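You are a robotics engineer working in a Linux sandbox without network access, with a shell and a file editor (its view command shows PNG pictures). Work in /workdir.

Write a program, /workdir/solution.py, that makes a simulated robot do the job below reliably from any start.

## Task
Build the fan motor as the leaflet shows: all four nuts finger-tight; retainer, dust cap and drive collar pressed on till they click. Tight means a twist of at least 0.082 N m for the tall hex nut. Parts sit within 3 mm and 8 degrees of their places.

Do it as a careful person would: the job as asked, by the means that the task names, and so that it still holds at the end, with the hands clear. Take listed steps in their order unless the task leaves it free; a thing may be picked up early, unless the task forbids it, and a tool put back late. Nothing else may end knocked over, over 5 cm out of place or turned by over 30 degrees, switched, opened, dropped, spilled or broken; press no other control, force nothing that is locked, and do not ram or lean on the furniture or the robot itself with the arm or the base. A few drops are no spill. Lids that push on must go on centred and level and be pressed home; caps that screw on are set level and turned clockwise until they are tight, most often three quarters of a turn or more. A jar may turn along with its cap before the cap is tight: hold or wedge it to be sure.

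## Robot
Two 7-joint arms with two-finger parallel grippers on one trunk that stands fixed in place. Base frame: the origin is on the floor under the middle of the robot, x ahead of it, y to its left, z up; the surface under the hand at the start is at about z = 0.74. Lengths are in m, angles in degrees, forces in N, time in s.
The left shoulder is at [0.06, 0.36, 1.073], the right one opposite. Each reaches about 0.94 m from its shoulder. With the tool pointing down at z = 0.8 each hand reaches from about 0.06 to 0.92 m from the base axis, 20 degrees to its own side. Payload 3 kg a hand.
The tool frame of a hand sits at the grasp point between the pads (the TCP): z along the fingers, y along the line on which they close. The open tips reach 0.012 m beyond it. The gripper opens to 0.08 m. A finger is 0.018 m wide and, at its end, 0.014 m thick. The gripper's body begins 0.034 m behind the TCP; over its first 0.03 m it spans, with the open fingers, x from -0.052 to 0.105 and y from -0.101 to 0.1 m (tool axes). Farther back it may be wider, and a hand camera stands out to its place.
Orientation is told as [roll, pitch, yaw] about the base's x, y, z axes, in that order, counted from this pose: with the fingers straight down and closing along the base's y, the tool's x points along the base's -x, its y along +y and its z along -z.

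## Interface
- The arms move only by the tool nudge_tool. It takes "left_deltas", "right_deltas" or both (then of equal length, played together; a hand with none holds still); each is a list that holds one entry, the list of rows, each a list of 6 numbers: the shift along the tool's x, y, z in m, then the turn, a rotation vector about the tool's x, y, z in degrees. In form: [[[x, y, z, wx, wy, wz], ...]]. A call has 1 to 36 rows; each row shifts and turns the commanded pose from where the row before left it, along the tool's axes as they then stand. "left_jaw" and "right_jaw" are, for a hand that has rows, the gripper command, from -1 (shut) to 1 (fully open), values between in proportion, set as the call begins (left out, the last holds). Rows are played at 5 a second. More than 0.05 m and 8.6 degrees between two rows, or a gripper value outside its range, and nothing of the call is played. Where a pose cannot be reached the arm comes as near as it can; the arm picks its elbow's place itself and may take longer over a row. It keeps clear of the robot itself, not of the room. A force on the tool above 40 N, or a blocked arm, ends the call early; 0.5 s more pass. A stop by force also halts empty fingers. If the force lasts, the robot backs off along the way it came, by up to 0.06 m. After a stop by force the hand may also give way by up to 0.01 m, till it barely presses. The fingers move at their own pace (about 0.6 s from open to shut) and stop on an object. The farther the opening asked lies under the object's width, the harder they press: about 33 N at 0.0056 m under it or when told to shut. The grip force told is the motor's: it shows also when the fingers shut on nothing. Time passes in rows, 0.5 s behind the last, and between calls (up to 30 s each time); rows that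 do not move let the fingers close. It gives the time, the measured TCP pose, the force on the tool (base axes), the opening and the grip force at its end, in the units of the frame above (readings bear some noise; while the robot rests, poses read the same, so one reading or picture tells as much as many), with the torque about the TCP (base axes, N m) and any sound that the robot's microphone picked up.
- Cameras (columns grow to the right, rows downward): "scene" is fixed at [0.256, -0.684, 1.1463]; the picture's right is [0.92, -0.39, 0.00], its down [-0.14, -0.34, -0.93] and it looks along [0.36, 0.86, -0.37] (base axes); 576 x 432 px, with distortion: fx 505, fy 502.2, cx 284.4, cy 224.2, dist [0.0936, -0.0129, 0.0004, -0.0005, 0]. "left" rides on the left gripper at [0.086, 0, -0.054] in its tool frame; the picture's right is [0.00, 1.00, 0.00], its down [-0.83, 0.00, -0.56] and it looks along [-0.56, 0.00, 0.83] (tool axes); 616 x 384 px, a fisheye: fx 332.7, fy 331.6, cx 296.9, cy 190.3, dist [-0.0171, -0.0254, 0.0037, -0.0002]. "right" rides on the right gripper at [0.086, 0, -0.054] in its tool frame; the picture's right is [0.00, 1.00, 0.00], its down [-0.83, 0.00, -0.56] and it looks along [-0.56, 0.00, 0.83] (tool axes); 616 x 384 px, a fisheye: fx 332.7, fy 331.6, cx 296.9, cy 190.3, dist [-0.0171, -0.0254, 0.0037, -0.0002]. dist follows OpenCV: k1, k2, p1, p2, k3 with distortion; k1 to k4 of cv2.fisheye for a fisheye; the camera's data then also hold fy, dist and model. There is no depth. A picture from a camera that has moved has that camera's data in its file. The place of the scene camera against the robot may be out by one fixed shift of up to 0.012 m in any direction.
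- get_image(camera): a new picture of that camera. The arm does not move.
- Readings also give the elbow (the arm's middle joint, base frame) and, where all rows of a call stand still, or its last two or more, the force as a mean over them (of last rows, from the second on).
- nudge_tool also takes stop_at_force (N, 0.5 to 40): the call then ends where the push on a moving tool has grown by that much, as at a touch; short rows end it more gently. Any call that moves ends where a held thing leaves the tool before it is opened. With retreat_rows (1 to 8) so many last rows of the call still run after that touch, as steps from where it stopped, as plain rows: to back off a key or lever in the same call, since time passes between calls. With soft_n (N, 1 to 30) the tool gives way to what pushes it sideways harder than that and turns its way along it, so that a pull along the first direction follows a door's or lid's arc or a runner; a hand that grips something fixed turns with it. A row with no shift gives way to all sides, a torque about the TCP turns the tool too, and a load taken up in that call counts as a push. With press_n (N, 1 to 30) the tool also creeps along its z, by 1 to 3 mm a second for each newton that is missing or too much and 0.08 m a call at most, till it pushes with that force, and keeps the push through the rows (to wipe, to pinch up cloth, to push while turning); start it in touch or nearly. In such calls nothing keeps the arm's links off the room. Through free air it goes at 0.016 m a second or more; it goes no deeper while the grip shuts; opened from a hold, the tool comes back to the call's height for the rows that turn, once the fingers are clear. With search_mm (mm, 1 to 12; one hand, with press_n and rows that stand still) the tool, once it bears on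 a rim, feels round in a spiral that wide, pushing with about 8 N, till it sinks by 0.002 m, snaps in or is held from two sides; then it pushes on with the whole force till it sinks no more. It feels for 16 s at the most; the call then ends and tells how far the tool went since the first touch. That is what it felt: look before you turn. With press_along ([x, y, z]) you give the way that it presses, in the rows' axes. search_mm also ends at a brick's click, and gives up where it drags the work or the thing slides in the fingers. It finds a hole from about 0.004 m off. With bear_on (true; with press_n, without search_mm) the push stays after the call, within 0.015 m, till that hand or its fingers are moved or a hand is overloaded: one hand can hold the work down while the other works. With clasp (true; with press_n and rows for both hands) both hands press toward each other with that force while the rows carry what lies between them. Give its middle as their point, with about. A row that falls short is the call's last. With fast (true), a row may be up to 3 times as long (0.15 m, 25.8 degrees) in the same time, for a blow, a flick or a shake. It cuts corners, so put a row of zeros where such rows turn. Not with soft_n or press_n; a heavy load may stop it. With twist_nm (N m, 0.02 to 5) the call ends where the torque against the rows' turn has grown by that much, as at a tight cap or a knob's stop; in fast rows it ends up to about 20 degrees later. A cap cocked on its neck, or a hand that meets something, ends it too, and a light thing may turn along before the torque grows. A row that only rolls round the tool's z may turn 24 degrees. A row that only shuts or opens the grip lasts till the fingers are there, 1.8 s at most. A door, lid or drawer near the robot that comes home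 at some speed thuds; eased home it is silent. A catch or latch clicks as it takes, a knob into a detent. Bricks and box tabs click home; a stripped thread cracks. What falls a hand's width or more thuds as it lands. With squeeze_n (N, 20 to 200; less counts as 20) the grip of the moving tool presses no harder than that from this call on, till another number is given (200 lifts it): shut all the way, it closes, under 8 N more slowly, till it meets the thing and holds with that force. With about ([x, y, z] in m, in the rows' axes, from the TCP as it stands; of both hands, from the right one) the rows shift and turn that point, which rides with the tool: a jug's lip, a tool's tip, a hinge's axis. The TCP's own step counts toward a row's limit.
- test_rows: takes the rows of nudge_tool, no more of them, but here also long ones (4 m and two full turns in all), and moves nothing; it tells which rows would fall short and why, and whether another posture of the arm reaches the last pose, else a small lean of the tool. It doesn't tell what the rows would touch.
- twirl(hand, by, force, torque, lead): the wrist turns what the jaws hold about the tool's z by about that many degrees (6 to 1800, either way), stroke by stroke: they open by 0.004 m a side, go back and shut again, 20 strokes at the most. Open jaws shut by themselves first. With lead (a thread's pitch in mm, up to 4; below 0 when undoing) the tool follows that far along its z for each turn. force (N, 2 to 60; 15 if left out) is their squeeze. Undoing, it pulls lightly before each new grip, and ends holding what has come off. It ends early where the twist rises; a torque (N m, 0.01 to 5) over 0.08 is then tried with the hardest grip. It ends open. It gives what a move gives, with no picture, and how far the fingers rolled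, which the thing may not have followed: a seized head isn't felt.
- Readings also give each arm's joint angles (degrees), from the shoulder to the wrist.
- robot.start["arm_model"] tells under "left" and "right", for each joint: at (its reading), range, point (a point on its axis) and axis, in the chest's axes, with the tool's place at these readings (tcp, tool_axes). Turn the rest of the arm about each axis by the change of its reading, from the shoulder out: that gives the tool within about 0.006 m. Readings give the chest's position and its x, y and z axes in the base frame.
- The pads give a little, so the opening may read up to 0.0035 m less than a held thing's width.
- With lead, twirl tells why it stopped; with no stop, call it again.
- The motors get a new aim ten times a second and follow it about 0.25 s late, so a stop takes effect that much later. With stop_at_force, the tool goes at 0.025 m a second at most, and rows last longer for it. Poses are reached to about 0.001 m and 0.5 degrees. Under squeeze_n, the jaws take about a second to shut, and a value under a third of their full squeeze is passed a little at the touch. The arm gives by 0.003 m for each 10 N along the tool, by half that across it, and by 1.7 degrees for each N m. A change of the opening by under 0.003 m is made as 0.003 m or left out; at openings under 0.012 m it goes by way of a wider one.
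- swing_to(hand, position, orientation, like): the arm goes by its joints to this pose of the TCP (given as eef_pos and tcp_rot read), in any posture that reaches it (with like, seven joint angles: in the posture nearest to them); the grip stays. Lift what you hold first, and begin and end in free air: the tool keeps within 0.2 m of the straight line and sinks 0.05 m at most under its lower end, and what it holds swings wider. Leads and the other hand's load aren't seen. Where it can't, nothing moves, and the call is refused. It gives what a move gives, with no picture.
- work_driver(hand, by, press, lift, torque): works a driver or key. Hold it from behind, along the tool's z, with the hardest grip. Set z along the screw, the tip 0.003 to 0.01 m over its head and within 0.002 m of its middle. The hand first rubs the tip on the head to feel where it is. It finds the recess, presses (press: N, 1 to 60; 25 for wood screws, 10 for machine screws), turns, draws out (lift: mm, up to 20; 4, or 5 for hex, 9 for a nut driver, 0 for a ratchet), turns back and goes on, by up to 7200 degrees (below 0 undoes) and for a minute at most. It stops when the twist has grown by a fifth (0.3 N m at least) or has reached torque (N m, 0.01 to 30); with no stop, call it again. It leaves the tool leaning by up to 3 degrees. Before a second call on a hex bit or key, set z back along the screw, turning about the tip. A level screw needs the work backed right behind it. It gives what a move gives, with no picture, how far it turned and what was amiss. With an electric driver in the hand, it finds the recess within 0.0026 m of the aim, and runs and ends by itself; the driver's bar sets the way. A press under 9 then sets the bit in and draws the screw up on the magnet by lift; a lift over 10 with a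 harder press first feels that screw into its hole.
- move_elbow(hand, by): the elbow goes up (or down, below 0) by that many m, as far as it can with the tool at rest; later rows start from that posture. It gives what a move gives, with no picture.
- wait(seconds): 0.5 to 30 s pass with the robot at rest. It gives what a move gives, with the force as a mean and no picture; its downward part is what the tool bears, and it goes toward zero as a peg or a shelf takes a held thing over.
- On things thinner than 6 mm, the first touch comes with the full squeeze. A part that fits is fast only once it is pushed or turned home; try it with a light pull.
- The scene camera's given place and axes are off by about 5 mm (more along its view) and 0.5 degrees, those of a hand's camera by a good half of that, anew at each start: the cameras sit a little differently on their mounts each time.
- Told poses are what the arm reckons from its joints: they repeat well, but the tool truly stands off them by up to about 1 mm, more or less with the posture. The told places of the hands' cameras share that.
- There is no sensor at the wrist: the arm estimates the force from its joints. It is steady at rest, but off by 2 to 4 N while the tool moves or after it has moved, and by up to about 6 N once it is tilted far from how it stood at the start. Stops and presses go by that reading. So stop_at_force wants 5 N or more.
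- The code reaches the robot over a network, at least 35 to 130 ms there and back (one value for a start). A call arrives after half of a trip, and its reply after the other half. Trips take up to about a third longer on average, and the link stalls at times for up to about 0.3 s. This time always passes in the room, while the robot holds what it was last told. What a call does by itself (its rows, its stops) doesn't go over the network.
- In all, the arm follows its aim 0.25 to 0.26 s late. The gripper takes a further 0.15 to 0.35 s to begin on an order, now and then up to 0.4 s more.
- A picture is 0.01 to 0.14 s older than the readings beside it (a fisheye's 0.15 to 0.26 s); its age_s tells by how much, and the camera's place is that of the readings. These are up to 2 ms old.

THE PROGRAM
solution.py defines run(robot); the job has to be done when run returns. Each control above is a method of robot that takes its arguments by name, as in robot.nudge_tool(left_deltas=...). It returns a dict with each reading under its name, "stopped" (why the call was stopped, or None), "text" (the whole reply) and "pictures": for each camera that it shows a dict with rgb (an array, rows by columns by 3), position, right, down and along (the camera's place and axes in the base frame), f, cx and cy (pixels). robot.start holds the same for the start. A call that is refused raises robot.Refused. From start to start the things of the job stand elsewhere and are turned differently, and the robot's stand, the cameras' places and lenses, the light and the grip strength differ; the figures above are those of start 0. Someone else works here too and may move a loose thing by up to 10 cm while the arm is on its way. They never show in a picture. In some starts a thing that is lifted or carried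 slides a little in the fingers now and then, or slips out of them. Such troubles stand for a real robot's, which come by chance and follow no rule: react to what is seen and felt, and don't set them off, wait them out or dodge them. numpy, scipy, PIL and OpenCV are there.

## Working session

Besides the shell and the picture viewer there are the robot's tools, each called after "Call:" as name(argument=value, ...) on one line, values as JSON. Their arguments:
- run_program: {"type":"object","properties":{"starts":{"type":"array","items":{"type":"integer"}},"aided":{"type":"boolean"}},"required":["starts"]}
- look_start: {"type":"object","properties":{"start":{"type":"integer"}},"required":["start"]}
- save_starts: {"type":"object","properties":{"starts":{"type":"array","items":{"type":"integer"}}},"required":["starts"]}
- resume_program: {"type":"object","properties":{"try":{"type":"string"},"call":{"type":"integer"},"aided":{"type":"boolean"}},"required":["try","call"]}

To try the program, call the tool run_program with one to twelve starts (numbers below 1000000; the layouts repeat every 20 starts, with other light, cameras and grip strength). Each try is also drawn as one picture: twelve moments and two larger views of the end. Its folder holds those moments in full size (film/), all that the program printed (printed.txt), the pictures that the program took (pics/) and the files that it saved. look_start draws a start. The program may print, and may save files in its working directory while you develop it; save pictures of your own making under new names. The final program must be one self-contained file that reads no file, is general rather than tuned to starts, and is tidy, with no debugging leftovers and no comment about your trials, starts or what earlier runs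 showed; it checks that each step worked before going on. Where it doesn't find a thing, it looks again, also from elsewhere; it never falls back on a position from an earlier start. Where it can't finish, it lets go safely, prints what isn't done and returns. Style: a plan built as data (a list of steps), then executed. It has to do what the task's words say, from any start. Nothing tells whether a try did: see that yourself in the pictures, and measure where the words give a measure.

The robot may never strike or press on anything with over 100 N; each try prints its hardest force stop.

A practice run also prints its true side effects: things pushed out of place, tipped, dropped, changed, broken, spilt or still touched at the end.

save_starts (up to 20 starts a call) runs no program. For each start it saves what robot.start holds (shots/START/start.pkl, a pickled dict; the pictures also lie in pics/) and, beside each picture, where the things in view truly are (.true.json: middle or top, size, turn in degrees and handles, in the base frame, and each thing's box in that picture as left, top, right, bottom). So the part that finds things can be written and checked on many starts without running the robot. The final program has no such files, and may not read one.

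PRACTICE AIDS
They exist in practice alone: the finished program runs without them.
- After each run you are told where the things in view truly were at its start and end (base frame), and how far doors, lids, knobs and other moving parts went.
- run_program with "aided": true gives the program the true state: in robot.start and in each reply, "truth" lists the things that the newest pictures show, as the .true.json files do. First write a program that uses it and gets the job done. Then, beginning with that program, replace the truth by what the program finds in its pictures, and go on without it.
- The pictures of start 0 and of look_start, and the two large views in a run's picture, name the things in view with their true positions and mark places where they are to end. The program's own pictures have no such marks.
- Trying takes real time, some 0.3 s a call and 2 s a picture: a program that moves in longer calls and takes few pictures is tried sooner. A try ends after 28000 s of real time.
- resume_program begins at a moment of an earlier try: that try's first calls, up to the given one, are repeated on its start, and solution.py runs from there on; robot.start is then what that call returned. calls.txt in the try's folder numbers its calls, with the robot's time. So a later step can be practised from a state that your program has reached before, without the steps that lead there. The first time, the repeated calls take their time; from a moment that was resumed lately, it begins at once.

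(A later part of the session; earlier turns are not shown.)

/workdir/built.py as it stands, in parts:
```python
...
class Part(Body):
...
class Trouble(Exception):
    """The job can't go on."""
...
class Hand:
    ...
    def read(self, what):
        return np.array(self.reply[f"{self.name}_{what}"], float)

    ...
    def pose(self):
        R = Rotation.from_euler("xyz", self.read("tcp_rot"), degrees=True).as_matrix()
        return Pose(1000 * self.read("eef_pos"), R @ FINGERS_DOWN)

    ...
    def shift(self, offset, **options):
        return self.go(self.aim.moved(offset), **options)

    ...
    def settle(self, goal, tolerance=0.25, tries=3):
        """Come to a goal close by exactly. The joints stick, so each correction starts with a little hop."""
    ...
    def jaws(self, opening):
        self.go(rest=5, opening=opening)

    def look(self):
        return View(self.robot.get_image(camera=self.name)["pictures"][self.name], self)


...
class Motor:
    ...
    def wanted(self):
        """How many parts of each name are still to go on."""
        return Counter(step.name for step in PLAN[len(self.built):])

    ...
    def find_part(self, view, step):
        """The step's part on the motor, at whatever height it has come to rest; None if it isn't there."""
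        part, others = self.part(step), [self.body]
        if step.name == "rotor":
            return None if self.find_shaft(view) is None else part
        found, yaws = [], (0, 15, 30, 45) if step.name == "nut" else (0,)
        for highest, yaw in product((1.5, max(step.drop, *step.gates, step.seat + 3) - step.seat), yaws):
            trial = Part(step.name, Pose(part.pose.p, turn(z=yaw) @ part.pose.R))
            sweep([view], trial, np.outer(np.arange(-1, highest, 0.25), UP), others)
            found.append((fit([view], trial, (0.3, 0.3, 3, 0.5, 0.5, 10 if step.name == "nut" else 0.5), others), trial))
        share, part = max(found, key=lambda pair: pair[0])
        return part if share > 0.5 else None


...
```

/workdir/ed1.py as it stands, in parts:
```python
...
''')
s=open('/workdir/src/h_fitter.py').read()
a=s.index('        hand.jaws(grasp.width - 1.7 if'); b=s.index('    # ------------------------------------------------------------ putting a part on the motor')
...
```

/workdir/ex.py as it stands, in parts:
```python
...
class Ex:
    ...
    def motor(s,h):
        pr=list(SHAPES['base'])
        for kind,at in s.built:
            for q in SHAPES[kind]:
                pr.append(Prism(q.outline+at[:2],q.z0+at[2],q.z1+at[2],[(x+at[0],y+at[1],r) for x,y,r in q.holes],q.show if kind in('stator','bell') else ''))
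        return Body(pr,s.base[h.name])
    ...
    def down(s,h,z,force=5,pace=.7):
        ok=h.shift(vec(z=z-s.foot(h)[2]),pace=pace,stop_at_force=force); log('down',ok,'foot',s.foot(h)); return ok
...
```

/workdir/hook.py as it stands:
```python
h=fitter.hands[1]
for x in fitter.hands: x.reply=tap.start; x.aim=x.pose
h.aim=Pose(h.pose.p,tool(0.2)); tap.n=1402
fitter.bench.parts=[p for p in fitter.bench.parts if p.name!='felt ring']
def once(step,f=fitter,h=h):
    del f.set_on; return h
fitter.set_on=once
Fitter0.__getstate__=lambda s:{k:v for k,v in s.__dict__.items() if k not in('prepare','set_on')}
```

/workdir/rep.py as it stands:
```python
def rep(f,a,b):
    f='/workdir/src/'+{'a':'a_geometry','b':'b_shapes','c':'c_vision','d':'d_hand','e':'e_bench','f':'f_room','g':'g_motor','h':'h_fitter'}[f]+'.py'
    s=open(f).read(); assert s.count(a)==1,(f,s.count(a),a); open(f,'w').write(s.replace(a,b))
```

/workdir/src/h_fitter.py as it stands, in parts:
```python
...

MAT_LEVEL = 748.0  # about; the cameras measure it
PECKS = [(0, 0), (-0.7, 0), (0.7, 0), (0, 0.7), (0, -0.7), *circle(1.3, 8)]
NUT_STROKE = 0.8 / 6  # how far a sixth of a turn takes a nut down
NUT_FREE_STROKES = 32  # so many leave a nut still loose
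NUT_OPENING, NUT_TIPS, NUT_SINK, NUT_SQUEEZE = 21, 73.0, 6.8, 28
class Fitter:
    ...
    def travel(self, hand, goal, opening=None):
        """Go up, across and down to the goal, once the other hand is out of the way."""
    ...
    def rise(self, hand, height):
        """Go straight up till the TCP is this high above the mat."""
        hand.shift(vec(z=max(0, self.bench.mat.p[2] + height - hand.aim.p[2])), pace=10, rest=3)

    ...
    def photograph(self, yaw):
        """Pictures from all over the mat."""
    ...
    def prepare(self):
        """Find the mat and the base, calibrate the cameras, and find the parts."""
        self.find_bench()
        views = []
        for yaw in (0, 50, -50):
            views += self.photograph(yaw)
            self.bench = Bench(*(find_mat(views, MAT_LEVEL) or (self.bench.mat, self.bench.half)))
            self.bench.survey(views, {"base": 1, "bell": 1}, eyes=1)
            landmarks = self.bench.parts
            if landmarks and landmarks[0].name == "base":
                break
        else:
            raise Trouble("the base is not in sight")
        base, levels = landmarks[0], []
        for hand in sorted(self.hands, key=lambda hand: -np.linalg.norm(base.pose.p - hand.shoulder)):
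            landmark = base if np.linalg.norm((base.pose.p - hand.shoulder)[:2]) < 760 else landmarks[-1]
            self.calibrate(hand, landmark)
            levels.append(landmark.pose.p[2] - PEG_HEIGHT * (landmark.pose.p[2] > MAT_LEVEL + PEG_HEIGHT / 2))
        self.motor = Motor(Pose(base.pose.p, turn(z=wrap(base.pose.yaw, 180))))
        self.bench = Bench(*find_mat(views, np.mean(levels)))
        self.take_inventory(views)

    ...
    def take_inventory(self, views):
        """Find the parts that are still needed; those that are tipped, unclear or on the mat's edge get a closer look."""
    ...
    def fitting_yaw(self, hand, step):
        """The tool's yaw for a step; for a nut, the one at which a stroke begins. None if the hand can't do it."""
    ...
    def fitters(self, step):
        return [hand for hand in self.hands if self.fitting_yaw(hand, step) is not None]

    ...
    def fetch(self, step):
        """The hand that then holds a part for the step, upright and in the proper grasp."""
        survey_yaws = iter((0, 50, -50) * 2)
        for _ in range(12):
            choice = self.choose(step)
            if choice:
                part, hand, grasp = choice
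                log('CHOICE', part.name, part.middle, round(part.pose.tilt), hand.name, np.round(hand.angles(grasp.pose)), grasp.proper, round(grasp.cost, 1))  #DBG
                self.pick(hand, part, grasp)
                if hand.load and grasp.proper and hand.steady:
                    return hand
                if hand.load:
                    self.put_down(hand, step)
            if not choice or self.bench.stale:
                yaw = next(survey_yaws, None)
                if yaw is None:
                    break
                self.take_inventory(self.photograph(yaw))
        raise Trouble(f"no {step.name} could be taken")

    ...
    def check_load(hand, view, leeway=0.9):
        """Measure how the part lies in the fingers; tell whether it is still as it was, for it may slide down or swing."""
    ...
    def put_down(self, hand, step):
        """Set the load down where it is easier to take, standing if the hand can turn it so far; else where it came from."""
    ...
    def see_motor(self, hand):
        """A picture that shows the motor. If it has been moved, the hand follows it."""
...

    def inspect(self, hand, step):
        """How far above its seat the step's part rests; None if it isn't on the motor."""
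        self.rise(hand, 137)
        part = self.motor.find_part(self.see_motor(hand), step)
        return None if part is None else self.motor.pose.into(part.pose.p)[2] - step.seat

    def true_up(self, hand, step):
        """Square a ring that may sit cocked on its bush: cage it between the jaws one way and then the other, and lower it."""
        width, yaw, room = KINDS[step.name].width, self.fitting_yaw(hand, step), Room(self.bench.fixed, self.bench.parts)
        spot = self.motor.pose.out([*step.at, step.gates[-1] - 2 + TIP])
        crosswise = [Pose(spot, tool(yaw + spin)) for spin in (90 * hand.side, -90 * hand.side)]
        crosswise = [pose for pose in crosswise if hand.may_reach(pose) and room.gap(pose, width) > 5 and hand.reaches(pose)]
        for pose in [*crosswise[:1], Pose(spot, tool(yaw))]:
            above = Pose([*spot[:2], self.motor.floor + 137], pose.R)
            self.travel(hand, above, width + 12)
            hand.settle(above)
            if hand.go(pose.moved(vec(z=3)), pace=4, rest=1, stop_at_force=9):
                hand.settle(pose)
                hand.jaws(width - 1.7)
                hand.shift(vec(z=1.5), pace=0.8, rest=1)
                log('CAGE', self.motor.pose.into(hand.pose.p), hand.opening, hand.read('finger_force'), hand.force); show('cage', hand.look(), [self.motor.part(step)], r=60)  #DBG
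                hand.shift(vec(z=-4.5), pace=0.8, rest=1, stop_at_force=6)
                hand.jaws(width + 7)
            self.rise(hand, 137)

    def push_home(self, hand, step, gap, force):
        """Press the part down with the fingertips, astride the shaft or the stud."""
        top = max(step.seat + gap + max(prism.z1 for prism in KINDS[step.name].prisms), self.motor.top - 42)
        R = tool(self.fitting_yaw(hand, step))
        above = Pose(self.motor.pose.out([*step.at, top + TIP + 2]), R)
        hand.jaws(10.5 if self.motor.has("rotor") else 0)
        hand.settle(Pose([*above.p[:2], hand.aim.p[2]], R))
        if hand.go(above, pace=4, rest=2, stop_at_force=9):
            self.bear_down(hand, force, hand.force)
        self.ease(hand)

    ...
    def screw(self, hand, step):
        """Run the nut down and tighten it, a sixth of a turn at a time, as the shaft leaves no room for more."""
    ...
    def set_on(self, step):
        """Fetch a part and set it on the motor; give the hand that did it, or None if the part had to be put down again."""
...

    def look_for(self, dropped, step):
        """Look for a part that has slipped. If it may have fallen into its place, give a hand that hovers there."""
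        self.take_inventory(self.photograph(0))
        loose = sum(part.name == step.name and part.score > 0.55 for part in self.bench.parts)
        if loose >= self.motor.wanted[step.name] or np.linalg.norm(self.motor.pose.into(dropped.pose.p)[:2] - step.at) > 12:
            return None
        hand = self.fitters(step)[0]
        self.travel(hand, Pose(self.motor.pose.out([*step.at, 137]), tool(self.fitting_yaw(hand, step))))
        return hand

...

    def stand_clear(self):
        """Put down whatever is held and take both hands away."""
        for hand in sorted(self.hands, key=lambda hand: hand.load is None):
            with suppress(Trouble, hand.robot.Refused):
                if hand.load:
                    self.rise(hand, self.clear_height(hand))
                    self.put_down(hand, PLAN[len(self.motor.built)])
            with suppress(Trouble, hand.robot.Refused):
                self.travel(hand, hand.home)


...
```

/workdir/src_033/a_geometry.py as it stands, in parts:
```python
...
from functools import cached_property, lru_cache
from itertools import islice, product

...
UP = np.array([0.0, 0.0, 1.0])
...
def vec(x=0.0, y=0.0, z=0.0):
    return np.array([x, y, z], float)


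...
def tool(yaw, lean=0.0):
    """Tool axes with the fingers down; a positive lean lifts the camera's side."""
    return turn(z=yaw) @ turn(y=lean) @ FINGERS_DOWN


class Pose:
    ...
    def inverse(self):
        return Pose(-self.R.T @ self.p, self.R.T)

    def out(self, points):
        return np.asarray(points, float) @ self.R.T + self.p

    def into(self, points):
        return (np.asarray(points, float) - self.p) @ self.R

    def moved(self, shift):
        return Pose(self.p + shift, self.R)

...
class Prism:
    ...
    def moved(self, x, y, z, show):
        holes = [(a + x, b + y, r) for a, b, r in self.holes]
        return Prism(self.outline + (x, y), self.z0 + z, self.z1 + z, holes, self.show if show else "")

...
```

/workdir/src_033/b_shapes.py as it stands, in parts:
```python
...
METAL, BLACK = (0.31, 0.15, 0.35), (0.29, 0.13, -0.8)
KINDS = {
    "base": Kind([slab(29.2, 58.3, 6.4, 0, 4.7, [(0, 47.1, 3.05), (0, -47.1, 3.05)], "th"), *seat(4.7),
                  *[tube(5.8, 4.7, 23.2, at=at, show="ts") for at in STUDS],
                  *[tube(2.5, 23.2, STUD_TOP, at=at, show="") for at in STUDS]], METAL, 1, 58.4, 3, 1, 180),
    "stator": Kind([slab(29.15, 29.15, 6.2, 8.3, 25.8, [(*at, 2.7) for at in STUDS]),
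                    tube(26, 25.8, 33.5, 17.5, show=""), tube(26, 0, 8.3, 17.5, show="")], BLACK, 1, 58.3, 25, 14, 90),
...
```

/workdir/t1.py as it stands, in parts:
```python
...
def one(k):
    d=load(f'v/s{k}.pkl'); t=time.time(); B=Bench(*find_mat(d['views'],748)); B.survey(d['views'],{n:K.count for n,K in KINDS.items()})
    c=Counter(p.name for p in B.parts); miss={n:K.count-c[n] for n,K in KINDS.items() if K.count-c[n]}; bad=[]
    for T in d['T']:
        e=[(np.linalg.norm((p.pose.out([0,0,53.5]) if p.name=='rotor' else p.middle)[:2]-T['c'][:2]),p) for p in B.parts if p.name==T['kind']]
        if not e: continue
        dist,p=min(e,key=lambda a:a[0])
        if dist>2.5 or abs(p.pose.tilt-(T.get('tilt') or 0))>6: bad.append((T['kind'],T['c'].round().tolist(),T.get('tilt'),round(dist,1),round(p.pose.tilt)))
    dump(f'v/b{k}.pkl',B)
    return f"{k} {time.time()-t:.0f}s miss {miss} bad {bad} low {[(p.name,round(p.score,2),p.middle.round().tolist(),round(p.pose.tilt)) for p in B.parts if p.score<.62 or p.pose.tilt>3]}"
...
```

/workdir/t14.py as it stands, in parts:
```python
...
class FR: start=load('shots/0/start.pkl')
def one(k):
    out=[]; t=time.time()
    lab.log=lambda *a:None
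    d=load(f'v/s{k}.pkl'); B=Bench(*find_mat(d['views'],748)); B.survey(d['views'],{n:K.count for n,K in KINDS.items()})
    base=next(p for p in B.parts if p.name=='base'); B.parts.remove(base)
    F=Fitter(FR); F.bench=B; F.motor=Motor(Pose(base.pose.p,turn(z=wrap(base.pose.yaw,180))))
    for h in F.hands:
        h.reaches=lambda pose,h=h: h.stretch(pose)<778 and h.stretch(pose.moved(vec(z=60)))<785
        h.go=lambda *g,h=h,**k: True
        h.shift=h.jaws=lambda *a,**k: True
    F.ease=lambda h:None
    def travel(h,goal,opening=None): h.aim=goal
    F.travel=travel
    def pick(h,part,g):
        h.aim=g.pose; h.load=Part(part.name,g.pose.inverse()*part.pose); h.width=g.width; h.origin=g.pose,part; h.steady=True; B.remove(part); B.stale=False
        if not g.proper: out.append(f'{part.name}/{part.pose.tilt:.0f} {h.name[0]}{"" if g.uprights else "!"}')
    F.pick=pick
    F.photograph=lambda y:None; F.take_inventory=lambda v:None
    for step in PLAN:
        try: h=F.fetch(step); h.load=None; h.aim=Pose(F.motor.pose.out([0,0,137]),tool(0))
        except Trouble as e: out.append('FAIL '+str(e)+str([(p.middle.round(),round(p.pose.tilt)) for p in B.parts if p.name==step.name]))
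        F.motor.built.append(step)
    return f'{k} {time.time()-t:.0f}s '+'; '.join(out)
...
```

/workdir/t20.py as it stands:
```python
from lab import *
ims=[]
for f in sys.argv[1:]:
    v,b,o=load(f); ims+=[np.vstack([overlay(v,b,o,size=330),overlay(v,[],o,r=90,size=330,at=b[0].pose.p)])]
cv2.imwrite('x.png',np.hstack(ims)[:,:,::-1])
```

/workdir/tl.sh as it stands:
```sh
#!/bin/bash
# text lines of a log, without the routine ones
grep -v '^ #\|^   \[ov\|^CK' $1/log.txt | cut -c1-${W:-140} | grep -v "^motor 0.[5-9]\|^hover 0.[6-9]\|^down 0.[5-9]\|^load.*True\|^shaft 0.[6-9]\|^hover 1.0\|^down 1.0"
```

```bash
cd /workdir; head -42 runs/034_start41/log.txt | cut -c1-170; cat t22.out t14.out; tail -9 t1.out
```

```text
STEP felt ring 1402 2239.3 22:49:02
CK 17 0
 #1403 r  [537.0, 45.8, 885.0] [0.1, -0.1, 0.2] F [-0.8, -3.8, -1.8] Mz -0.12 o 30.0 0.0  
motor 0.69 [536.38  44.95 747.99] 0.5
find felt ring [0.41, 0.42] [ 0.18 -0.03 70.9 ] 0.5
   [ov00]
 #1406 r  [536.9, 46.1, 887.2] [0.1, -0.1, 0.2] F [-0.8, -3.2, -1.5] Mz -0.12 o 30.0 0.1  
 #1407 r  [536.4, 44.3, 887.1] [0.2, -0.2, 90.8] F [0.1, -1.9, 0.9] Mz -0.28 o 35.0 0.2 {'right_jaw': -0.12} 
 #1408 r  [536.3, 44.3, 884.8] [0.2, -0.2, 90.6] F [0.4, -1.4, 0.8] Mz -0.14 o 35.0 0.1  
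 #1409 r  [536.2, 44.4, 885.1] [0.2, -0.2, 90.6] F [1.0, -1.6, 0.5] Mz 0.01 o 35.0 0.0  
 #1410 r  [536.6, 45.0, 885.0] [0.2, -0.2, 90.6] F [0.9, -2.2, -0.4] Mz -0.18 o 35.0 0.1  
 #1411 r  [536.5, 45.1, 840.4] [0.2, -0.2, 90.6] F [-1.1, -1.7, -0.2] Mz -0.16 o 35.0 0.0 {'stop_at_force': 9} 
 #1412 r  [536.5, 45.1, 837.2] [0.2, -0.2, 90.6] F [-0.5, -1.8, 0.3] Mz 0.06 o 35.0 0.0  
 #1413 r  [536.6, 45.1, 837.6] [0.2, -0.2, 90.6] F [-0.2, -1.8, 1.5] Mz -0.02 o 23.0 5.6 {'right_jaw': -0.46} 
 #1414 r  [536.7, 45.3, 838.8] [0.2, -0.2, 90.6] F [-0.2, -1.7, 0.0] Mz -0.08 o 22.2 3.9  
CAGE [ 0.32  0.35 90.81] 22.2 3.9 [-0.2 -1.7  0. ]
   [ov00]
 #1416 r  [537.2, 45.6, 837.8] [0.2, -0.2, 90.6] F [-0.4, -1.4, 0.4] Mz -0.03 o 22.2 4.0 {'stop_at_force': 6} ["stopped in row 7 (right hand): the force on the tool chang
 #1417 r  [537.2, 45.6, 837.9] [0.2, -0.2, 90.6] F [-0.9, -1.6, 0.1] Mz -0.03 o 30.2 0.1 {'right_jaw': -0.24} 
 #1418 r  [537.0, 45.0, 884.6] [0.2, -0.2, 90.6] F [0.2, 0.0, -1.3] Mz -0.31 o 30.2 0.0  
 #1419 r  [536.8, 45.0, 886.9] [0.2, -0.2, 90.6] F [-0.2, -0.3, -1.3] Mz -0.28 o 30.2 0.0  
 #1420 r  [536.2, 44.2, 887.0] [0.3, 0.1, 0.4] F [-0.9, -2.3, -0.1] Mz -0.24 o 35.3 0.0 {'right_jaw': -0.12} 
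 #1421 r  [536.1, 44.3, 885.2] [0.3, 0.1, 0.6] F [-1.5, -2.4, 0.3] Mz -0.12 o 35.3 0.1  
 #1422 r  [536.2, 44.4, 885.0] [0.3, 0.1, 0.6] F [-1.3, -2.5, -0.1] Mz -0.2 o 35.3 0.0  
 #1423 r  [536.2, 44.4, 885.1] [0.3, 0.1, 0.6] F [-0.8, -2.7, 0.4] Mz -0.08 o 35.3 0.1  
 #1424 r  [536.7, 44.8, 885.1] [0.3, 0.1, 0.6] F [-0.5, -1.8, 0.3] Mz 0.05 o 35.3 0.2  
 #1425 r  [536.6, 45.3, 840.8] [0.3, 0.1, 0.6] F [-0.3, -2.5, 0.0] Mz -0.04 o 35.3 0.1 {'stop_at_force': 9} 
 #1426 r  [536.6, 45.2, 837.3] [0.3, 0.1, 0.6] F [0.7, -2.4, 0.8] Mz -0.05 o 35.3 0.0  
 #1427 r  [536.7, 45.3, 837.7] [0.3, 0.1, 0.6] F [0.4, -2.2, 0.2] Mz -0.12 o 35.3 0.1  
 #1428 r  [535.6, 44.5, 837.6] [0.3, 0.1, 0.6] F [0.4, -1.9, 0.6] Mz -0.22 o 35.3 0.1  
 #1429 r  [535.7, 44.7, 837.8] [0.4, 0.1, 0.3] F [0.4, -0.9, 1.3] Mz -0.26 o 21.9 1.3 {'right_jaw': -0.46} 
 #1430 r  [536.0, 44.7, 838.7] [0.3, 0.1, 0.3] F [0.8, -1.7, 0.1] Mz -0.18 o 21.9 1.8  
CAGE [-0.38 -0.25 90.71] 21.9 1.8 [ 0.8 -1.7  0.1]
   [ov00]
 #1432 r  [535.9, 44.9, 835.6] [0.3, 0.1, 0.3] F [0.6, -1.2, 3.0] Mz -0.06 o 22.0 2.2 {'stop_at_force': 6} 
 #1433 r  [536.1, 44.9, 834.5] [0.3, 0.1, 0.3] F [0.8, -1.4, 0.6] Mz 0.04 o 30.0 0.0 {'right_jaw': -0.24} 
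 #1434 r  [535.9, 44.5, 885.4] [0.3, 0.1, 0.3] F [0.0, -2.1, 1.0] Mz -0.42 o 30.0 0.0  
 #1435 r  [535.9, 44.5, 885.3] [0.3, 0.1, 0.3] F [0.0, -2.2, 1.0] Mz -0.43 o 30.0 0.0  
motor 0.74 [536.3   44.96 748.  ] 0.48
find felt ring [0.47, 0.46] [ 0.25 -0.01 70.56] 0.5
   [ov00]
 #1437 r  [536.0, 44.6, 888.6] [0.4, 0.1, 0.3] F [-0.3, -2.3, 0.6] Mz -0.25 o 30.0 0.0  
1 0 True 0 0 []
1 0 False 27 1 [('l', [-190.0, 20.0], 0.7, [3.0, -1.0, 11.0]), ('l', [-190.0, 25.0], 0.9, [3.0, -0.0, 12.0]), ('l', [-190.0, 15.0], 1.3, [4.0, -1.0, 10.0])]
1 2 True 0 0 []
1 2 False 51 1 [('l', [-10.0, 35.0], 0.3, [7.0, -1.0, 9.0]), ('l', [-10.0, 20.0], 1.9, [9.0, -2.0, 10.0]), ('l', [-190.0, 20.0], -0.8, [0.0, -0.0, 12.0])]
1 4 True 0 0 []
1 4 False 91 1 [('l', [-10.0, 35.0], -1.2, [5.0, -1.0, 11.0]), ('l', [-10.0, 15.0], -0.2, [5.0, -1.0, 10.0]), ('l', [-10.0, 40.0], -0.3, [5.0, -1.0, 10.0])]
2 0 True 0 0 []
2 0 False 0 0 []
2 2 True 0 0 []
2 2 False 17 1 [('l', [-190.0, 20.0], 3.0, [3.0, -1.0, 15.0]), ('l', [-190.0, 25.0], 3.3, [3.0, -0.0, 16.0]), ('l', [-190.0, 35.0], 3.3, [1.0, -0.0, 15.0])]
2 4 True 0 0 []
2 4 False 89 1 [('l', [-10.0, 35.0], -1.2, [5.0, -1.0, 11.0]), ('l', [-10.0, 40.0], -0.3, [5.0, -1.0, 10.0]), ('l', [-10.0, 25.0], 1.4, [6.0, -1.0, 11.0])]
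3 0 True 0 0 []
3 0 False 0 0 []
3 2 True 0 0 []
3 2 False 36 1 [('l', [-10.0, 15.0], 1.3, [8.0, -1.0, 10.0]), ('l', [-190.0, 25.0], 0.9, [3.0, -0.0, 11.0]), ('l', [-190.0, 30.0], 1.0, [2.0, -0.0, 13.0])]
3 4 True 0 0 []
3 4 False 87 1 [('l', [-10.0, 35.0], -1.0, [5.0, -1.0, 11.0]), ('l', [-10.0, 40.0], -0.2, [5.0, -1.0, 10.0]), ('l', [-0.0, 20.0], 1.2, [9.0, 0.0, 10.0])]
4 0 True 0 0 []
4 0 False 7 1 [('l', [-10.0, 30.0], 8.7, [10.0, -2.0, 11.0]), ('l', [-10.0, 35.0], 9.0, [10.0, -2.0, 10.0]), ('l', [-10.0, 25.0], 9.3, [9.0, -2.0, 12.0])]
4 2 True 0 0 []
4 2 False 52 1 [('l', [-10.0, 15.0], 1.3, [8.0, -1.0, 10.0]), ('l', [-10.0, 25.0], 1.9, [9.0, -2.0, 10.0]), ('l', [-10.0, 20.0], 1.9, [9.0, -2.0, 10.0])]
4 4 True 0 0 []
4 4 False 102 1 [('l', [-20.0, 30.0], -2.0, [4.0, -1.0, 11.0]), ('l', [-20.0, 25.0], -1.4, [3.0, -1.0, 12.0]), ('l', [-20.0, 35.0], -1.2, [4.0, -2.0, 10.0])]
5 0 True 0 0 []
5 0 False 0 0 []
5 2 True 0 0 []
5 2 False 24 1 [('l', [-20.0, 30.0], 6.2, [9.0, -3.0, 10.0]), ('l', [-20.0, 25.0], 6.9, [9.0, -3.0, 11.0]), ('l', [-20.0, 35.0], 7.0, [10.0, -4.0, 9.0])]
5 4 True 0 0 []
5 4 False 93 1 [('l', [-10.0, 35.0], 0.2, [5.0, -1.0, 12.0]), ('l', [-10.0, 40.0], -0.3, [5.0, -1.0, 11.0]), ('l', [-10.0, 45.0], 0.5, [6.0, -1.0, 9.0])]
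19 41s spacer/0 l; nut/0 l; nut/0 r; felt ring/39 l
3 63s stator/0 l; rotor/0 l; spacer/90 l; sleeve/0 l; sleeve/0 l; sleeve/0 r; sleeve/0 l; nut/0 l; nut/0 r; nut/0 r; nut/0 r; felt ring/0 l; collar/0 l
4 44s bush/0 l; spacer/0 l; sleeve/0 l; sleeve/0 r; nut/0 r; nut/90 r; collar/38 r
2 43s bush/0 r; retainer/0 l; rotor/100 l!; rotor/100 l; sleeve/0 r; felt ring/28 r
11 37s miss {} bad [] low [('nut', np.float64(0.7), [416.0, -204.0, 746.0], 90)]
12 36s miss {} bad [] low [('felt ring', np.float64(0.91), [323.0, -157.0, 750.0], 37)]
13 38s miss {} bad [] low []
14 38s miss {} bad [] low [('bush', np.float64(0.83), [793.0, -248.0, 747.0], 90)]
15 48s miss {} bad [] low []
16 42s miss {} bad [] low []
17 40s miss {} bad [] low [('nut', np.float64(0.86), [360.0, -315.0, 746.0], 90)]
18 37s miss {} bad [] low [('sleeve', np.float64(0.9), [315.0, -136.0, 746.0], 90), ('nut', np.float64(0.81), [486.0, -254.0, 746.0], 90)]
19 38s miss {} bad [] low [('felt ring', np.float64(0.92), [423.0, 207.0, 751.0], 39)]
```

View /workdir/runs/034_start41/ov00.jpg

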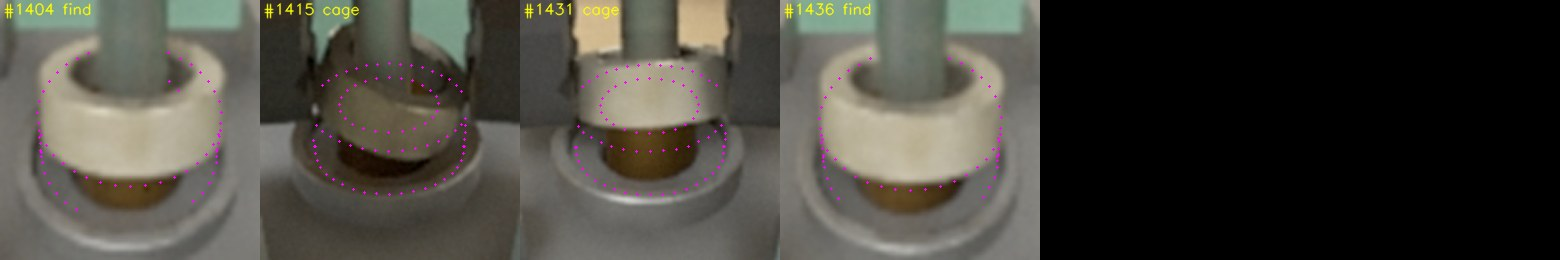

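```bash
cd /workdir; cat > t24.py <<'E'
import re,glob,numpy as np,collections
S=collections.defaultdict(list)
for d in sorted(glob.glob('runs/03[13]_start*')):
    for i,l in enumerate(open(d+'/log.txt')):
        m=re.match(r'find (.*?) \[(.*?)\]',l)
        if m: S[m[1]].append((max(map(float,m[2].split(','))),d[5:]+':%d'%(i+1)))
for k,v in S.items(): print(k,len(v),sorted(v)[:6])
E
python t24.py; f=$(grep -l "^find felt ring .0.49" runs/03[13]_start*/log.txt); echo $f; grep -n -B12 -A3 "^find felt ring .0.49" $f | cut -c1-150
```

```text
bush 42 [(0.42, '031_start35:1485'), (0.69, '033_start54:1558'), (0.7, '033_start45:1540'), (0.72, '033_start43:1742'), (0.75, '033_start48:1508'), (0.76, '031_start34:1687')]
felt ring 43 [(0.34, '031_start38:1605'), (0.36, '031_start39:2148'), (0.39, '033_start41:1722'), (0.5, '033_start46:176'), (0.72, '031_start34:172'), (0.74, '033_start41:146')]
retainer 22 [(0.61, '031_start39:219'), (0.62, '031_start37:207'), (0.66, '031_start35:209'), (0.68, '033_start41:193'), (0.69, '031_start32:260'), (0.69, '033_start58:266')]
stator 23 [(0.14, '031_start39:245'), (0.86, '033_start58:306'), (0.87, '031_start37:251'), (0.87, '031_start39:343'), (0.89, '033_start43:299'), (0.91, '033_start45:290')]
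washer 22 [(0.85, '033_start46:1324'), (0.86, '031_start23:410'), (0.86, '033_start42:593'), (0.88, '031_start27:444'), (0.88, '033_start40:402'), (0.88, '033_start43:397')]
spacer 21 [(0.69, '033_start43:466'), (0.8, '031_start37:383'), (0.8, '031_start39:712'), (0.8, '033_start46:1364'), (0.85, '031_start38:477'), (0.85, '033_start52:504')]
sleeve 85 [(0.42, '031_start34:632'), (0.51, '031_start23:853'), (0.6, '031_start37:553'), (0.6, '031_start38:660'), (0.6, '031_start39:780'), (0.61, '031_start23:606')]
bell 22 [(0.3, '031_start39:915'), (0.79, '031_start28:668'), (0.8, '033_start48:656'), (0.82, '031_start35:636'), (0.84, '031_start31:619'), (0.85, '031_start39:1007')]
nut 529 [(0.11, '031_start39:1819'), (0.19, '031_start39:1823'), (0.2, '031_start39:1703'), (0.21, '031_start39:1707'), (0.24, '031_start28:968'), (0.28, '031_start28:964')]
cap 17 [(0.68, '031_start29:2372'), (0.69, '033_start46:2542'), (0.71, '033_start54:1719'), (0.74, '033_start40:1672'), (0.75, '031_start35:1665'), (0.77, '031_start37:1559')]
collar 19 [(0.3, '031_start39:2404'), (0.31, '031_start39:2343'), (0.83, '033_start46:2587'), (0.84, '031_start29:2417'), (0.85, '033_start43:1953'), (0.85, '033_start52:1739')]
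runs/033_start46/log.txt
164- #181 l  [635.7, 149.1, 783.5] [0.1, 0.0, 0.1] F [0.2, 2.1, -0.1] Mz -0.16 o 20.6 4.5  
165- #182 l  [636.0, 149.3, 784.1] [0.1, 0.0, 0.1] F [0.9, 2.5, 0.4] Mz -0.2 o 20.6 4.6  
166- #183 l  [637.0, 150.2, 784.0] [0.1, 0.0, 0.1] F [-0.2, 3.7, 1.4] Mz -0.23 o 20.6 5.1  
167- #184 l  [636.6, 149.0, 783.6] [0.1, 0.0, 0.1] F [-0.9, 2.5, 0.1] Mz -0.1 o 20.6 5.1  
168- #185 l  [637.2, 149.5, 779.2] [0.2, 0.0, 0.1] F [-0.1, 1.6, 3.5] Mz -0.1 o 20.3 4.0  
169-peck 18.7 [0.7 0. ] [ 1.33 -0.2  -3.09] [-0.1  1.6  3.5]
170- #186 l  [637.2, 149.5, 774.3] [0.2, -0.1, 0.1] F [1.2, 3.9, 4.3] Mz -0.11 o 20.3 3.5 {'stop_at_force': 6} 
171-lowered [ 1.35 -0.2   0.41] [1.2 3.9 4.3] False
172- #187 l  [637.3, 149.5, 774.2] [0.2, 0.0, 0.1] F [0.5, 3.0, 3.6] Mz -0.08 o 20.3 3.8  
173- #188 l  [637.3, 149.5, 773.4] [0.1, 0.0, 0.1] F [0.9, 3.2, 2.5] Mz -0.09 o 30.4 0.1 {'left_jaw': -0.24} 
174- #189 l  [637.3, 148.9, 883.9] [0.1, 0.0, 0.1] F [0.9, 2.6, -0.3] Mz -0.2 o 30.4 0.1  
175-motor 0.83 [636.83 149.99 748.16] 0.11
176:find felt ring [0.49, 0.5] [-0.2   0.74 10.  ] 0.1
177-   [ov00]
178-STEP retainer 190 320.4 06:47:19
179-CK 2 189
```

```bash
cd /workdir; sed -n '120,176p' runs/033_start46/log.txt | grep -v '^ #' | cut -c1-150;  sed -n '177,235p' runs/033_start46/log.txt | grep -v '^ #\|ov0' | cut -c1-150; sed -n 1483,1500p runs/031_start35/log.txt | grep -v '^ #' | cut -c1-150;  sed -n 628,700p runs/031_start34/log.txt | grep -v '^ #' | cut -c1-150 | head; python t20.py runs/033_start46/vw/190_find.pkl $(ls runs/031_start35/vw/*_find.pkl | sort -t/ -k4 -n | tail -4 | head -1)
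```

```text
peck 9.0 [0 0] [ 0.15  0.34 -3.98] [3.2 0.4 1.7]
lowered [0.11 0.34 0.22] [ 2.2 -0.4  4.2] False
motor 0.83 [636.96 150.31 748.16] 0.26
find bush [0.83, 0.83] [-0.08  0.14  4.75] 0.3
   [ov00]
STEP felt ring 154 265.0 06:45:59
CK 1 153
CHOICE felt ring [515.68 240.12 752.79] 0 left [-0.  0.] True 0.0
hover 0.91 [-0.48 -0.12 -0.  ] [ 0.   -0.    0.22]
   [ov00]
down 0.89 [-0.53  0.26 -0.  ] [-0.45  0.36 15.42]
load felt ring 0.58 slid 0.52 [-0.69  0.44 15.42] opening 20.6 4.5 True
   [ov00]
motor 0.82 [636.83 150.28 748.16] 0.08
load felt ring 0.61 slid 0.11 [-0.76  0.54 15.42] opening 20.6 5.0 True
   [ov00]
motor 0.82 [636.59 150.29 748.17] 0.1
load felt ring 0.61 slid 0.01 [-0.72  0.54 15.42] opening 20.6 4.3 True
   [ov00]
peck 18.7 [0 0] [ 0.85  0.01 -1.39] [0.8 3.7 6.3]
peck 18.7 [0.7 0. ] [ 1.33 -0.2  -3.09] [-0.1  1.6  3.5]
lowered [ 1.35 -0.2   0.41] [1.2 3.9 4.3] False
motor 0.83 [636.83 149.99 748.16] 0.11
find felt ring [0.49, 0.5] [-0.2   0.74 10.  ] 0.1
STEP retainer 190 320.4 06:47:19
CK 2 189
CHOICE retainer [770.5  208.32 753.27] 0 left [-0.  0.] True 0.0
hover 0.79 [ 0.01 -0.08 -0.  ] [-0.    0.   -1.34]
down 0.69 [ 0.08 -0.28  0.  ] [ 0.22 -0.08 16.23]
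load retainer 0.71 slid 0.3 [ 0.42 -0.14 16.23] opening 28.7 38.0 True
motor 0.79 [636.58 150.08 748.16] 0.13
load retainer 0.65 slid 0.14 [ 0.55 -0.16 16.23] opening 28.7 37.6 True
motor 0.81 [636.41 150.18 748.15] 0.03
load retainer 0.64 slid 0.2 [ 0.48  0.03 16.23] opening 28.7 38.3 True
peck 18.7 [0 0] [ 0.79 -0.96  1.72] [-4.1  2.3 21.8]
peck 18.7 [0.7 0. ] [1.36 0.01 0.52] [1.8 2.2 9.3]
peck 18.7 [-0.7  0. ] [-0.11  0.14  0.62] [-1.7  3.1 15.1]
peck 18.7 [0.  0.7] [0.69 0.01 0.52] [ 1.3  1.3 12.4]
peck 18.7 [ 0.  -0.7] [ 0.33 -0.66  0.92] [-1.1  4.1  8.3]
motor 0.86 [542.86 -54.8  748.12] 0.36
find bush [0.42, 0.42] [ 0.07  0.06 65.9 ] 0.4
   [ov04]
motor 0.92 [637.78  50.09 747.86] 0.27
find sleeve [0.42, 0.42] [-23.11  22.88  41.34] 0.2
   [ov02]
doubtful [('felt ring', [513.0, 435.0, 752.0], 0, 119, np.float64(0.85)), ('bush', [793.0, -248.0, 747.0], 90, 7, np.float64(0.7))]
after [('felt ring', [513.0, 434.0, 752.0], 0, -106, np.float64(0.9)), ('bush', [793.0, -248.0, 747.0], 90, 8, np.float64(0.64))]
inventory Counter() bell 627,-100,758 /0 0.84; cap 523,-1,753 /0 0.94; collar 561,-272,753 /0 0.94; felt ring 513,434,752 /0 0.90; sleeve 470,-280,757
CHOICE sleeve [ 469.72 -280.34  757.22] 0 right [0. 0.] True 0.0
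hover 0.92 [ 0.08  0.82 -0.  ] [ 0.   -0.   -2.25]
   [ov02]
down 0.82 [0.34 1.07 0.  ] [-0.    0.5  21.38]
```

View /workdir/x.png

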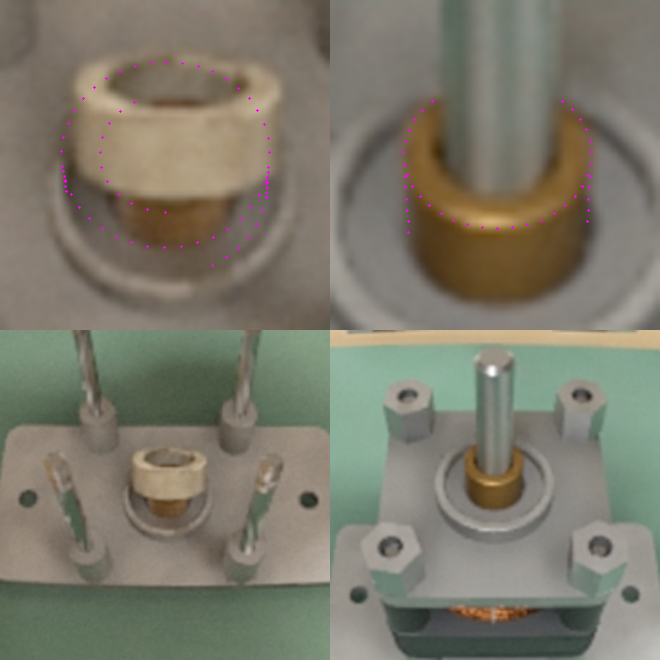

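```bash
cd /workdir; cat > ed3.py <<'E'
from rep import rep
s=open('/workdir/src/h_fitter.py').read()
a=s.index('    def true_up(self'); b=s.index('    def push_home(self')
rep('h',s[a:b],'')
a=s.index('    def inspect(self'); b=s.index('    def true_up(self')
rep('h',s[a:b],'''    def hover(self, hand, step, aside=(0, 0)):
        """Bring the empty hand over the step's place."""
        R = tool(self.fitting_yaw(hand, step))
        self.travel(hand, Pose(self.motor.pose.out([*step.at, HOVER]) + R @ vec(*aside), R))

    def inspect(self, hand, step):
        """How far above its seat the step's part rests; None if it can't be made out there from any side."""
        self.rise(hand, HOVER)
        for aside in (None, (-18, 25), (-18, -25)):
            if aside:
                self.hover(hand, step, aside)
            part = self.motor.find_part(self.see_motor(hand), step)
            if part:
                return self.motor.pose.into(part.pose.p)[2] - step.seat
        return None

''')
rep('h','''MAT_LEVEL = 748.0  # about; the cameras measure it
''','''MAT_LEVEL = 748.0  # about; the cameras measure it
HOVER = 137.0  # the height of the TCP above the mat for a look at the motor
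SURVEY_YAWS = (0, 50, -50)
''')
rep('h','for yaw in (0, 50, -50):','for yaw in SURVEY_YAWS:')
rep('h','iter((0, 50, -50) * 2)','iter(2 * SURVEY_YAWS)')
a=s.index('    def look_for(self'); b=s.index('    def stand_clear(self')
rep('h',s[a:b],'''    def take_off(self, hand, step):
        """Lift off a ring that sits cocked on its bush, and put it down."""
        ring, width = Part(step.name, self.motor.part(step).pose.moved(vec(z=step.gates[-1] - 3 - step.seat))), KINDS[step.name].width
        self.hover(hand, step)
        hand.jaws(width + 12)
        grip = Pose(ring.pose.p + TIP * UP, hand.aim.R)
        if hand.go(grip.moved(vec(z=3)), pace=4, rest=1, stop_at_force=9):
            hand.settle(grip)
            hand.load, hand.width = Part(step.name, hand.pose.inverse() * ring.pose), width
            hand.jaws(width - 2.2)
            hand.shift(vec(z=self.motor.top - step.seat), pace=2.5)
            self.rise(hand, HOVER + 15)
            self.check_load(hand, hand.look())
            self.put_down(hand, step)

    def left_the_bench(self, step, attempt):
        """Look the bench over afresh; tell whether a part for the step is missing from it."""
        self.take_inventory(self.photograph(SURVEY_YAWS[attempt % 3]))
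        return sum(part.name == step.name and part.score > 0.55 for part in self.bench.parts) < self.motor.wanted[step.name]

    def carry_out(self, step):
        cocked, searches = False, count()
        for _ in range(12 if self.fitters(step) else 0):
            for one in self.hands:
                one.clicked = False
            try:
                hand = self.take_off(hand, step) if cocked else self.set_on(step)
            except Dropped as slip:
                above = np.linalg.norm(self.motor.pose.into(slip.part.pose.p)[:2] - step.at) < 12
                hand = self.fitters(step)[0] if self.left_the_bench(step, next(searches)) and above else None
                if hand:  # the part may have fallen into its place
                    self.hover(hand, step)
            cocked = False
            if hand is None:
                continue
            tight = step.finish != "screw" or self.screw(hand, step)
            gap = self.inspect(hand, step)
            if globals().get('NOSCREW') and step.name == 'nut' and gap: gap = 0  #DBG
            if gap is None:
                cocked = self.left_the_bench(step, next(searches)) and step.name == "felt ring"
                continue
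            if not tight:
                raise Trouble("a nut could not be tightened")
            if gap > 1.8 or step.finish == "click" and not hand.clicked:
                self.push_home(hand, step, gap, 33 if step.finish == "click" else 8)
                gap = self.inspect(hand, step)
            if gap is None or gap > 2.2:
                raise Trouble(f"the {step.name} does not go home")
            self.motor.built.append(step)
            return
        raise Trouble(f"the {step.name} could not be put on")

''')
rep('a','from itertools import islice, product','from itertools import count, islice, product')
rep('g','return part if share > 0.5 else None','return part if share > (0.6 if step.name == "felt ring" else 0.5) else None  # a cocked ring half fits')
E
python ed3.py; grep -n "count\b" src/*.py | grep -v "^src/a_geometry.py.*import" | cut -c1-140
```

```text
src/a_geometry.py:76:def circle(radius, count, x=0.0, y=0.0):
src/a_geometry.py:77:    a = np.arange(count) * 2 * np.pi / count
src/a_geometry.py:111:                count = int(max(5, length / 3))
src/a_geometry.py:112:                points += [a + (b - a) * (k + 1) / (count + 1) for k in range(count)]
src/a_geometry.py:113:                directions += [b - a] * count
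src/b_shapes.py:12:    count: int
src/c_vision.py:112:    total, count = np.zeros(len(shifts)), 1
src/c_vision.py:121:            count += len(points)
src/c_vision.py:123:    return total.max() / count
src/d_hand.py:100:        count = int(max(1, np.ceil(np.linalg.norm(shift) / pace), np.ceil(np.linalg.norm(spin) / swing)))
src/d_hand.py:101:        return [[*map(float, shift @ start.R @ turn(*spin * k / count) / count / 1000), *map(float, spin / count)]
src/d_hand.py:102:                for k in range(count)]
src/d_hand.py:152:        count = int(abs(angle) / 20.5) + 1
src/d_hand.py:153:        self.play(self.STILL * wait + [[0, 0, 0, 0, 0, float(angle) / count]] * count, **options)
src/e_bench.py:59:        counts = np.bincount(along - along.min())
src/e_bench.py:176:        """Find the wanted parts (a count for each name); whatever else stands out is an obstacle."""
src/h_fitter.py:40:        count = int(max(np.linalg.norm((goal.p - start.p)[:2]) / 30, turned / 7.5)) + 1
src/h_fitter.py:41:        path = [hand.between(start, goal, share) for share in np.linspace(0, 1, count + 1)]
src/h_fitter.py:560:        cocked, searches = False, count()
```

```bash
cd /workdir; cat > ed4.py <<'E'
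from rep import rep
import re
rep('a','from itertools import count, islice, product','from itertools import islice, product')
rep('h','''        cocked, searches = False, count()
        for _ in range(12 if''','''        cocked = False
        for attempt in range(12 if''')
s=open('/workdir/src/h_fitter.py').read().replace('next(searches)','attempt'); open('/workdir/src/h_fitter.py','w').write(s)
s=open('/workdir/src/b_shapes.py').read().replace('    count: int\n','')
s,n=re.subn(r'(METAL|BLACK|\d\)), [124], (\d)',r'\1, \2',s); print(n)
open('/workdir/src/b_shapes.py','w').write(s)
for f in('t1.py','t14.py'):
    s=open(f).read().replace('{n:K.count for n,K in KINDS.items()}','ALL').replace('{n:K.count-c[n] for n,K in KINDS.items() if K.count-c[n]}','dict(ALL-c)').replace('def one(k):','ALL=Counter(s.name for s in PLAN)+Counter(base=1)\ndef one(k):'); open(f,'w').write(s)
E
python ed4.py; diff src/b_shapes.py src_033/b_shapes.py | grep '^<'; python -c "
from lab import *
print({n:(k.width,k.middle,k.tips,k.period,k.lying) for n,k in KINDS.items()})"; cat >> lab.py <<'E'
def _ps(s,d): s.__dict__.update(d); s.kind=KINDS[s.name]
Part.__setstate__=_ps
E
cat >> hook.py <<'E'
h.origin=(h.pose,Part('felt ring',Pose([663,-164,748])))
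E
```

```text
13
<                   *[tube(2.5, 23.2, STUD_TOP, at=at, show="") for at in STUDS]], METAL, 58.4, 3, 1, 180),
<                     tube(26, 25.8, 33.5, 17.5, show=""), tube(26, 0, 8.3, 17.5, show="")], BLACK, 58.3, 25, 14, 90),
<     "bell": Kind([slab(29.2, 29.2, 6.2, 0, 4.9, [(*at, 2.75) for at in STUDS], "tbh"), *seat(4.9)], METAL, 58.4, 3, 0.5, 90),
<                   METAL, 8, 28, 85, lying=100),
<     "retainer": Kind([tube(14.85, 0.3, 9.6, 5.05)], METAL, 29.7, 5, 4),
<     "cap": Kind([tube(14.85, 0.5, 9.6, 4.7)], (-0.25, 0.7, -0.1), 29.7, 5, 4),
<     "felt ring": Kind([tube(11.55, 0.5, 8.6, 7.3)], (0.33, 0.04, 0.55), 23.2, 4.5, 3),
<     "washer": Kind([tube(9.4, 0.3, 3.4, 4.7)], (1.02, 0.02, -0.15), 18.8, 2, -1),
<     "collar": Kind([tube(10.05, 0.4, 9.7, 4.1)], (0.86, -0.5, 0.05), 19.9, 5, 3),
<     "bush": Kind([tube(7.0, 0.4, 13.5, 4.1)], (0.56, -0.38, -0.1), 14, 7, 8.3, lying=90),
<     "spacer": Kind([tube(7.1, 0.4, 13.1, 4.1)], (0.31, 0.11, 0.5), 14, 6.7, 5, lying=90),
<     "sleeve": Kind([tube(5.9, 0.4, 18.5, 2.75)], BLACK, 11.8, 9.4, 9, lying=90),
<     "nut": Kind([Prism(circle(7.05, 6), 0, 12.0, [(0, 0, 2.55)])], METAL, 12.2, 6, 5, 60, lying=90),
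{'base': (58.4, 3, 1, 180, 0), 'stator': (58.3, 25, 14, 90, 0), 'bell': (58.4, 3, 0.5, 90, 0), 'rotor': (8, 28, 85, 0, 100), 'retainer': (29.7, 5, 4, 0, 0), 'cap': (29.7, 5, 4, 0, 0), 'felt ring': (23.2, 4.5, 3, 0, 0), 'washer': (18.8, 2, -1, 0, 0), 'collar': (19.9, 5, 3, 0, 0), 'bush': (14, 7, 8.3, 0, 90), 'spacer': (14, 6.7, 5, 0, 90), 'sleeve': (11.8, 9.4, 9, 0, 90), 'nut': (12.2, 6, 5, 60, 90)}
```

Call:
resume_program(try="033_start41", call=1402)

```text
start 41: the program ran to its end; ended at 2568 s after 233 calls; force stops 0; side effects: none; picture: runs/035_start41/film.png
truly, at the start (base frame, m): bronze bush middle [0.404, -0.082, 0.755], turned -1.0 degrees; felt ring middle [0.646, 0.008, 0.752], turned -106.0 degrees; bronze bush middle [0.373, -0.263, 0.755], turned 131.0 degrees; felt ring middle [0.663, -0.165, 0.752], turned -55.0 degrees; wound stator middle [0.636, 0.074, 0.765], turned -176.0 degrees; motor rotor middle [0.488, 0.168, 0.801], turned -170.0 degrees; thrust washer middle [0.397, 0.35, 0.757], turned -90.0 degrees; shaft spacer middle [0.509, 0.364, 0.755], turned 45.0 degrees; front end bell middle [0.527, -0.1, 0.762], turned -90.0 degrees; stud sleeve middle [0.584, 0.195, 0.757], turned -94.0 degrees; stud sleeve middle [0.601, -0.083, 0.757], turned -144.0 degrees; stud sleeve middle [0.367, -0.075, 0.757], turned -118.0 degrees; stud sleeve middle [0.419, 0.0, 0.757], turned -117.0 degrees; bush retainer middle [0.562, 0.349, 0.753], turned -97.0 degrees; tall hex nut middle [0.552, -0.29, 0.754], turned -139.0 degrees; tall hex nut middle [0.49, -0.016, 0.754], turned 3.0 degrees
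truly, at the end (base frame, m): wound stator middle [0.536, 0.045, 0.781], turned 0.0 degrees; motor rotor middle [0.536, 0.045, 0.806], turned -168.0 degrees; thrust washer middle [0.536, 0.046, 0.792], turned -93.0 degrees; shaft spacer middle [0.536, 0.045, 0.801], turned 47.0 degrees; front end bell middle [0.536, 0.045, 0.815], turned -90.0 degrees; stud sleeve middle [0.514, 0.022, 0.799], turned -95.0 degrees; stud sleeve middle [0.559, 0.022, 0.799], turned -144.0 degrees; stud sleeve middle [0.513, 0.068, 0.799], turned -116.0 degrees; tall hex nut middle [0.513, 0.022, 0.82], turned -96.0 degrees; tall hex nut middle [0.559, 0.068, 0.82], turned -39.0 degrees; tall hex nut middle [0.513, 0.068, 0.82], turned -6.0 degrees; tall hex nut middle [0.559, 0.022, 0.82], turned 44.0 degrees; dust cap middle [0.536, 0.045, 0.825], turned -92.0 degrees; drive collar middle [0.536, 0.045, 0.836], turned -19.0 degrees; purple plug middle [0.593, 0.541, 0.746], turned 90.0 degrees; red plug middle [0.593, 0.583, 0.746], turned 90.0 degrees
The motor is built.
```

```bash
cd /workdir; W=150 ./tl.sh runs/035_start41 | head -40; ls runs | tail -3; ls resume.txt hook.py
```

```text
STEP felt ring 1402 2239.3 23:00:12
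find felt ring [0.48, 0.4] [ 0.17  0.   70.95] 0.5
find felt ring [0.55, 0.56] [ 0.27 -0.18 69.52] 0.5
find felt ring [0.44, 0.31] [-0.15  0.13 68.12] 0.3
inventory Counter({'felt ring': 1}) cap 474,61,753 /0 0.72; collar 690,-111,745 /0 0.77
load felt ring 0.23 slid 0.55 [ 0.44 -0.57 11.8 ] opening 21.7 1.4 False
REFIND 0.31 24 [ 1.58 -0.62 11.62] r[  -0.29 -149.97    0.2 ]
PUT [421.19 110.18 752.34] 0 [  0. -18.]
CHOICE felt ring [421.19 110.18 752.34] 0 right [0. 0.] True 0.0
peck 111.1 [0 0] [ 0.1   0.4  -3.96] [-0.1 -1.8  1.1]
peck 79.5 [0 0] [-0.31 -0.21 -4.36] [-0.2 -2.6 -0.5]
lowered [-0.82 -0.07 -0.06] [ 0.1 -1.8 -0.5] False
find felt ring [0.91, 0.91] [-0.23 -0.15 68.58] 0.4
STEP cap 1515 2388.0 23:03:17
CHOICE cap [473.5   60.83 752.83] 0 left [-160.   30.] False -0.3
PUT [401.36  50.12 752.84] 0 [-160.   29.]
CHOICE cap [401.36  50.12 752.84] 0 left [0. 0.] True 0.0
peck 111.1 [0 0] [-0.29 -0.24 -4.46] [ 0.  -1.3 -0.1]
lowered [0.19 0.03 0.74] [-0.8  0.3  0.3] True
pressed [ 0.42  0.01 71.94] [-1.   3.1 12.8] True
find cap [0.73, 0.73] [-0.08  0.09 71.77] 0.5
STEP collar 1572 2476.1 23:05:39
CHOICE collar [ 689.71 -111.18  744.83] 0 right [ 0. -5.] False -1.3
PUT [ 561.98 -169.43  752.84] 0 [ 0. -6.]
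CHOICE collar [ 561.98 -169.43  752.84] 0 right [0. 0.] True 0.0
peck 111.1 [0 0] [ 0.79 -0.42 -4.37] [-0.3 -1.7  0.3]
lowered [ 0.05 -0.   -0.27] [-0.4 -3.1  4.4] False
pressed [ 0.58  0.66 82.43] [-1.2 -2.9  9.2] True
find collar [0.91, 0.91] [-0.18  0.05 82.17] 0.5
033_start59
034_start41
035_start41
hook.py
resume.txt
```

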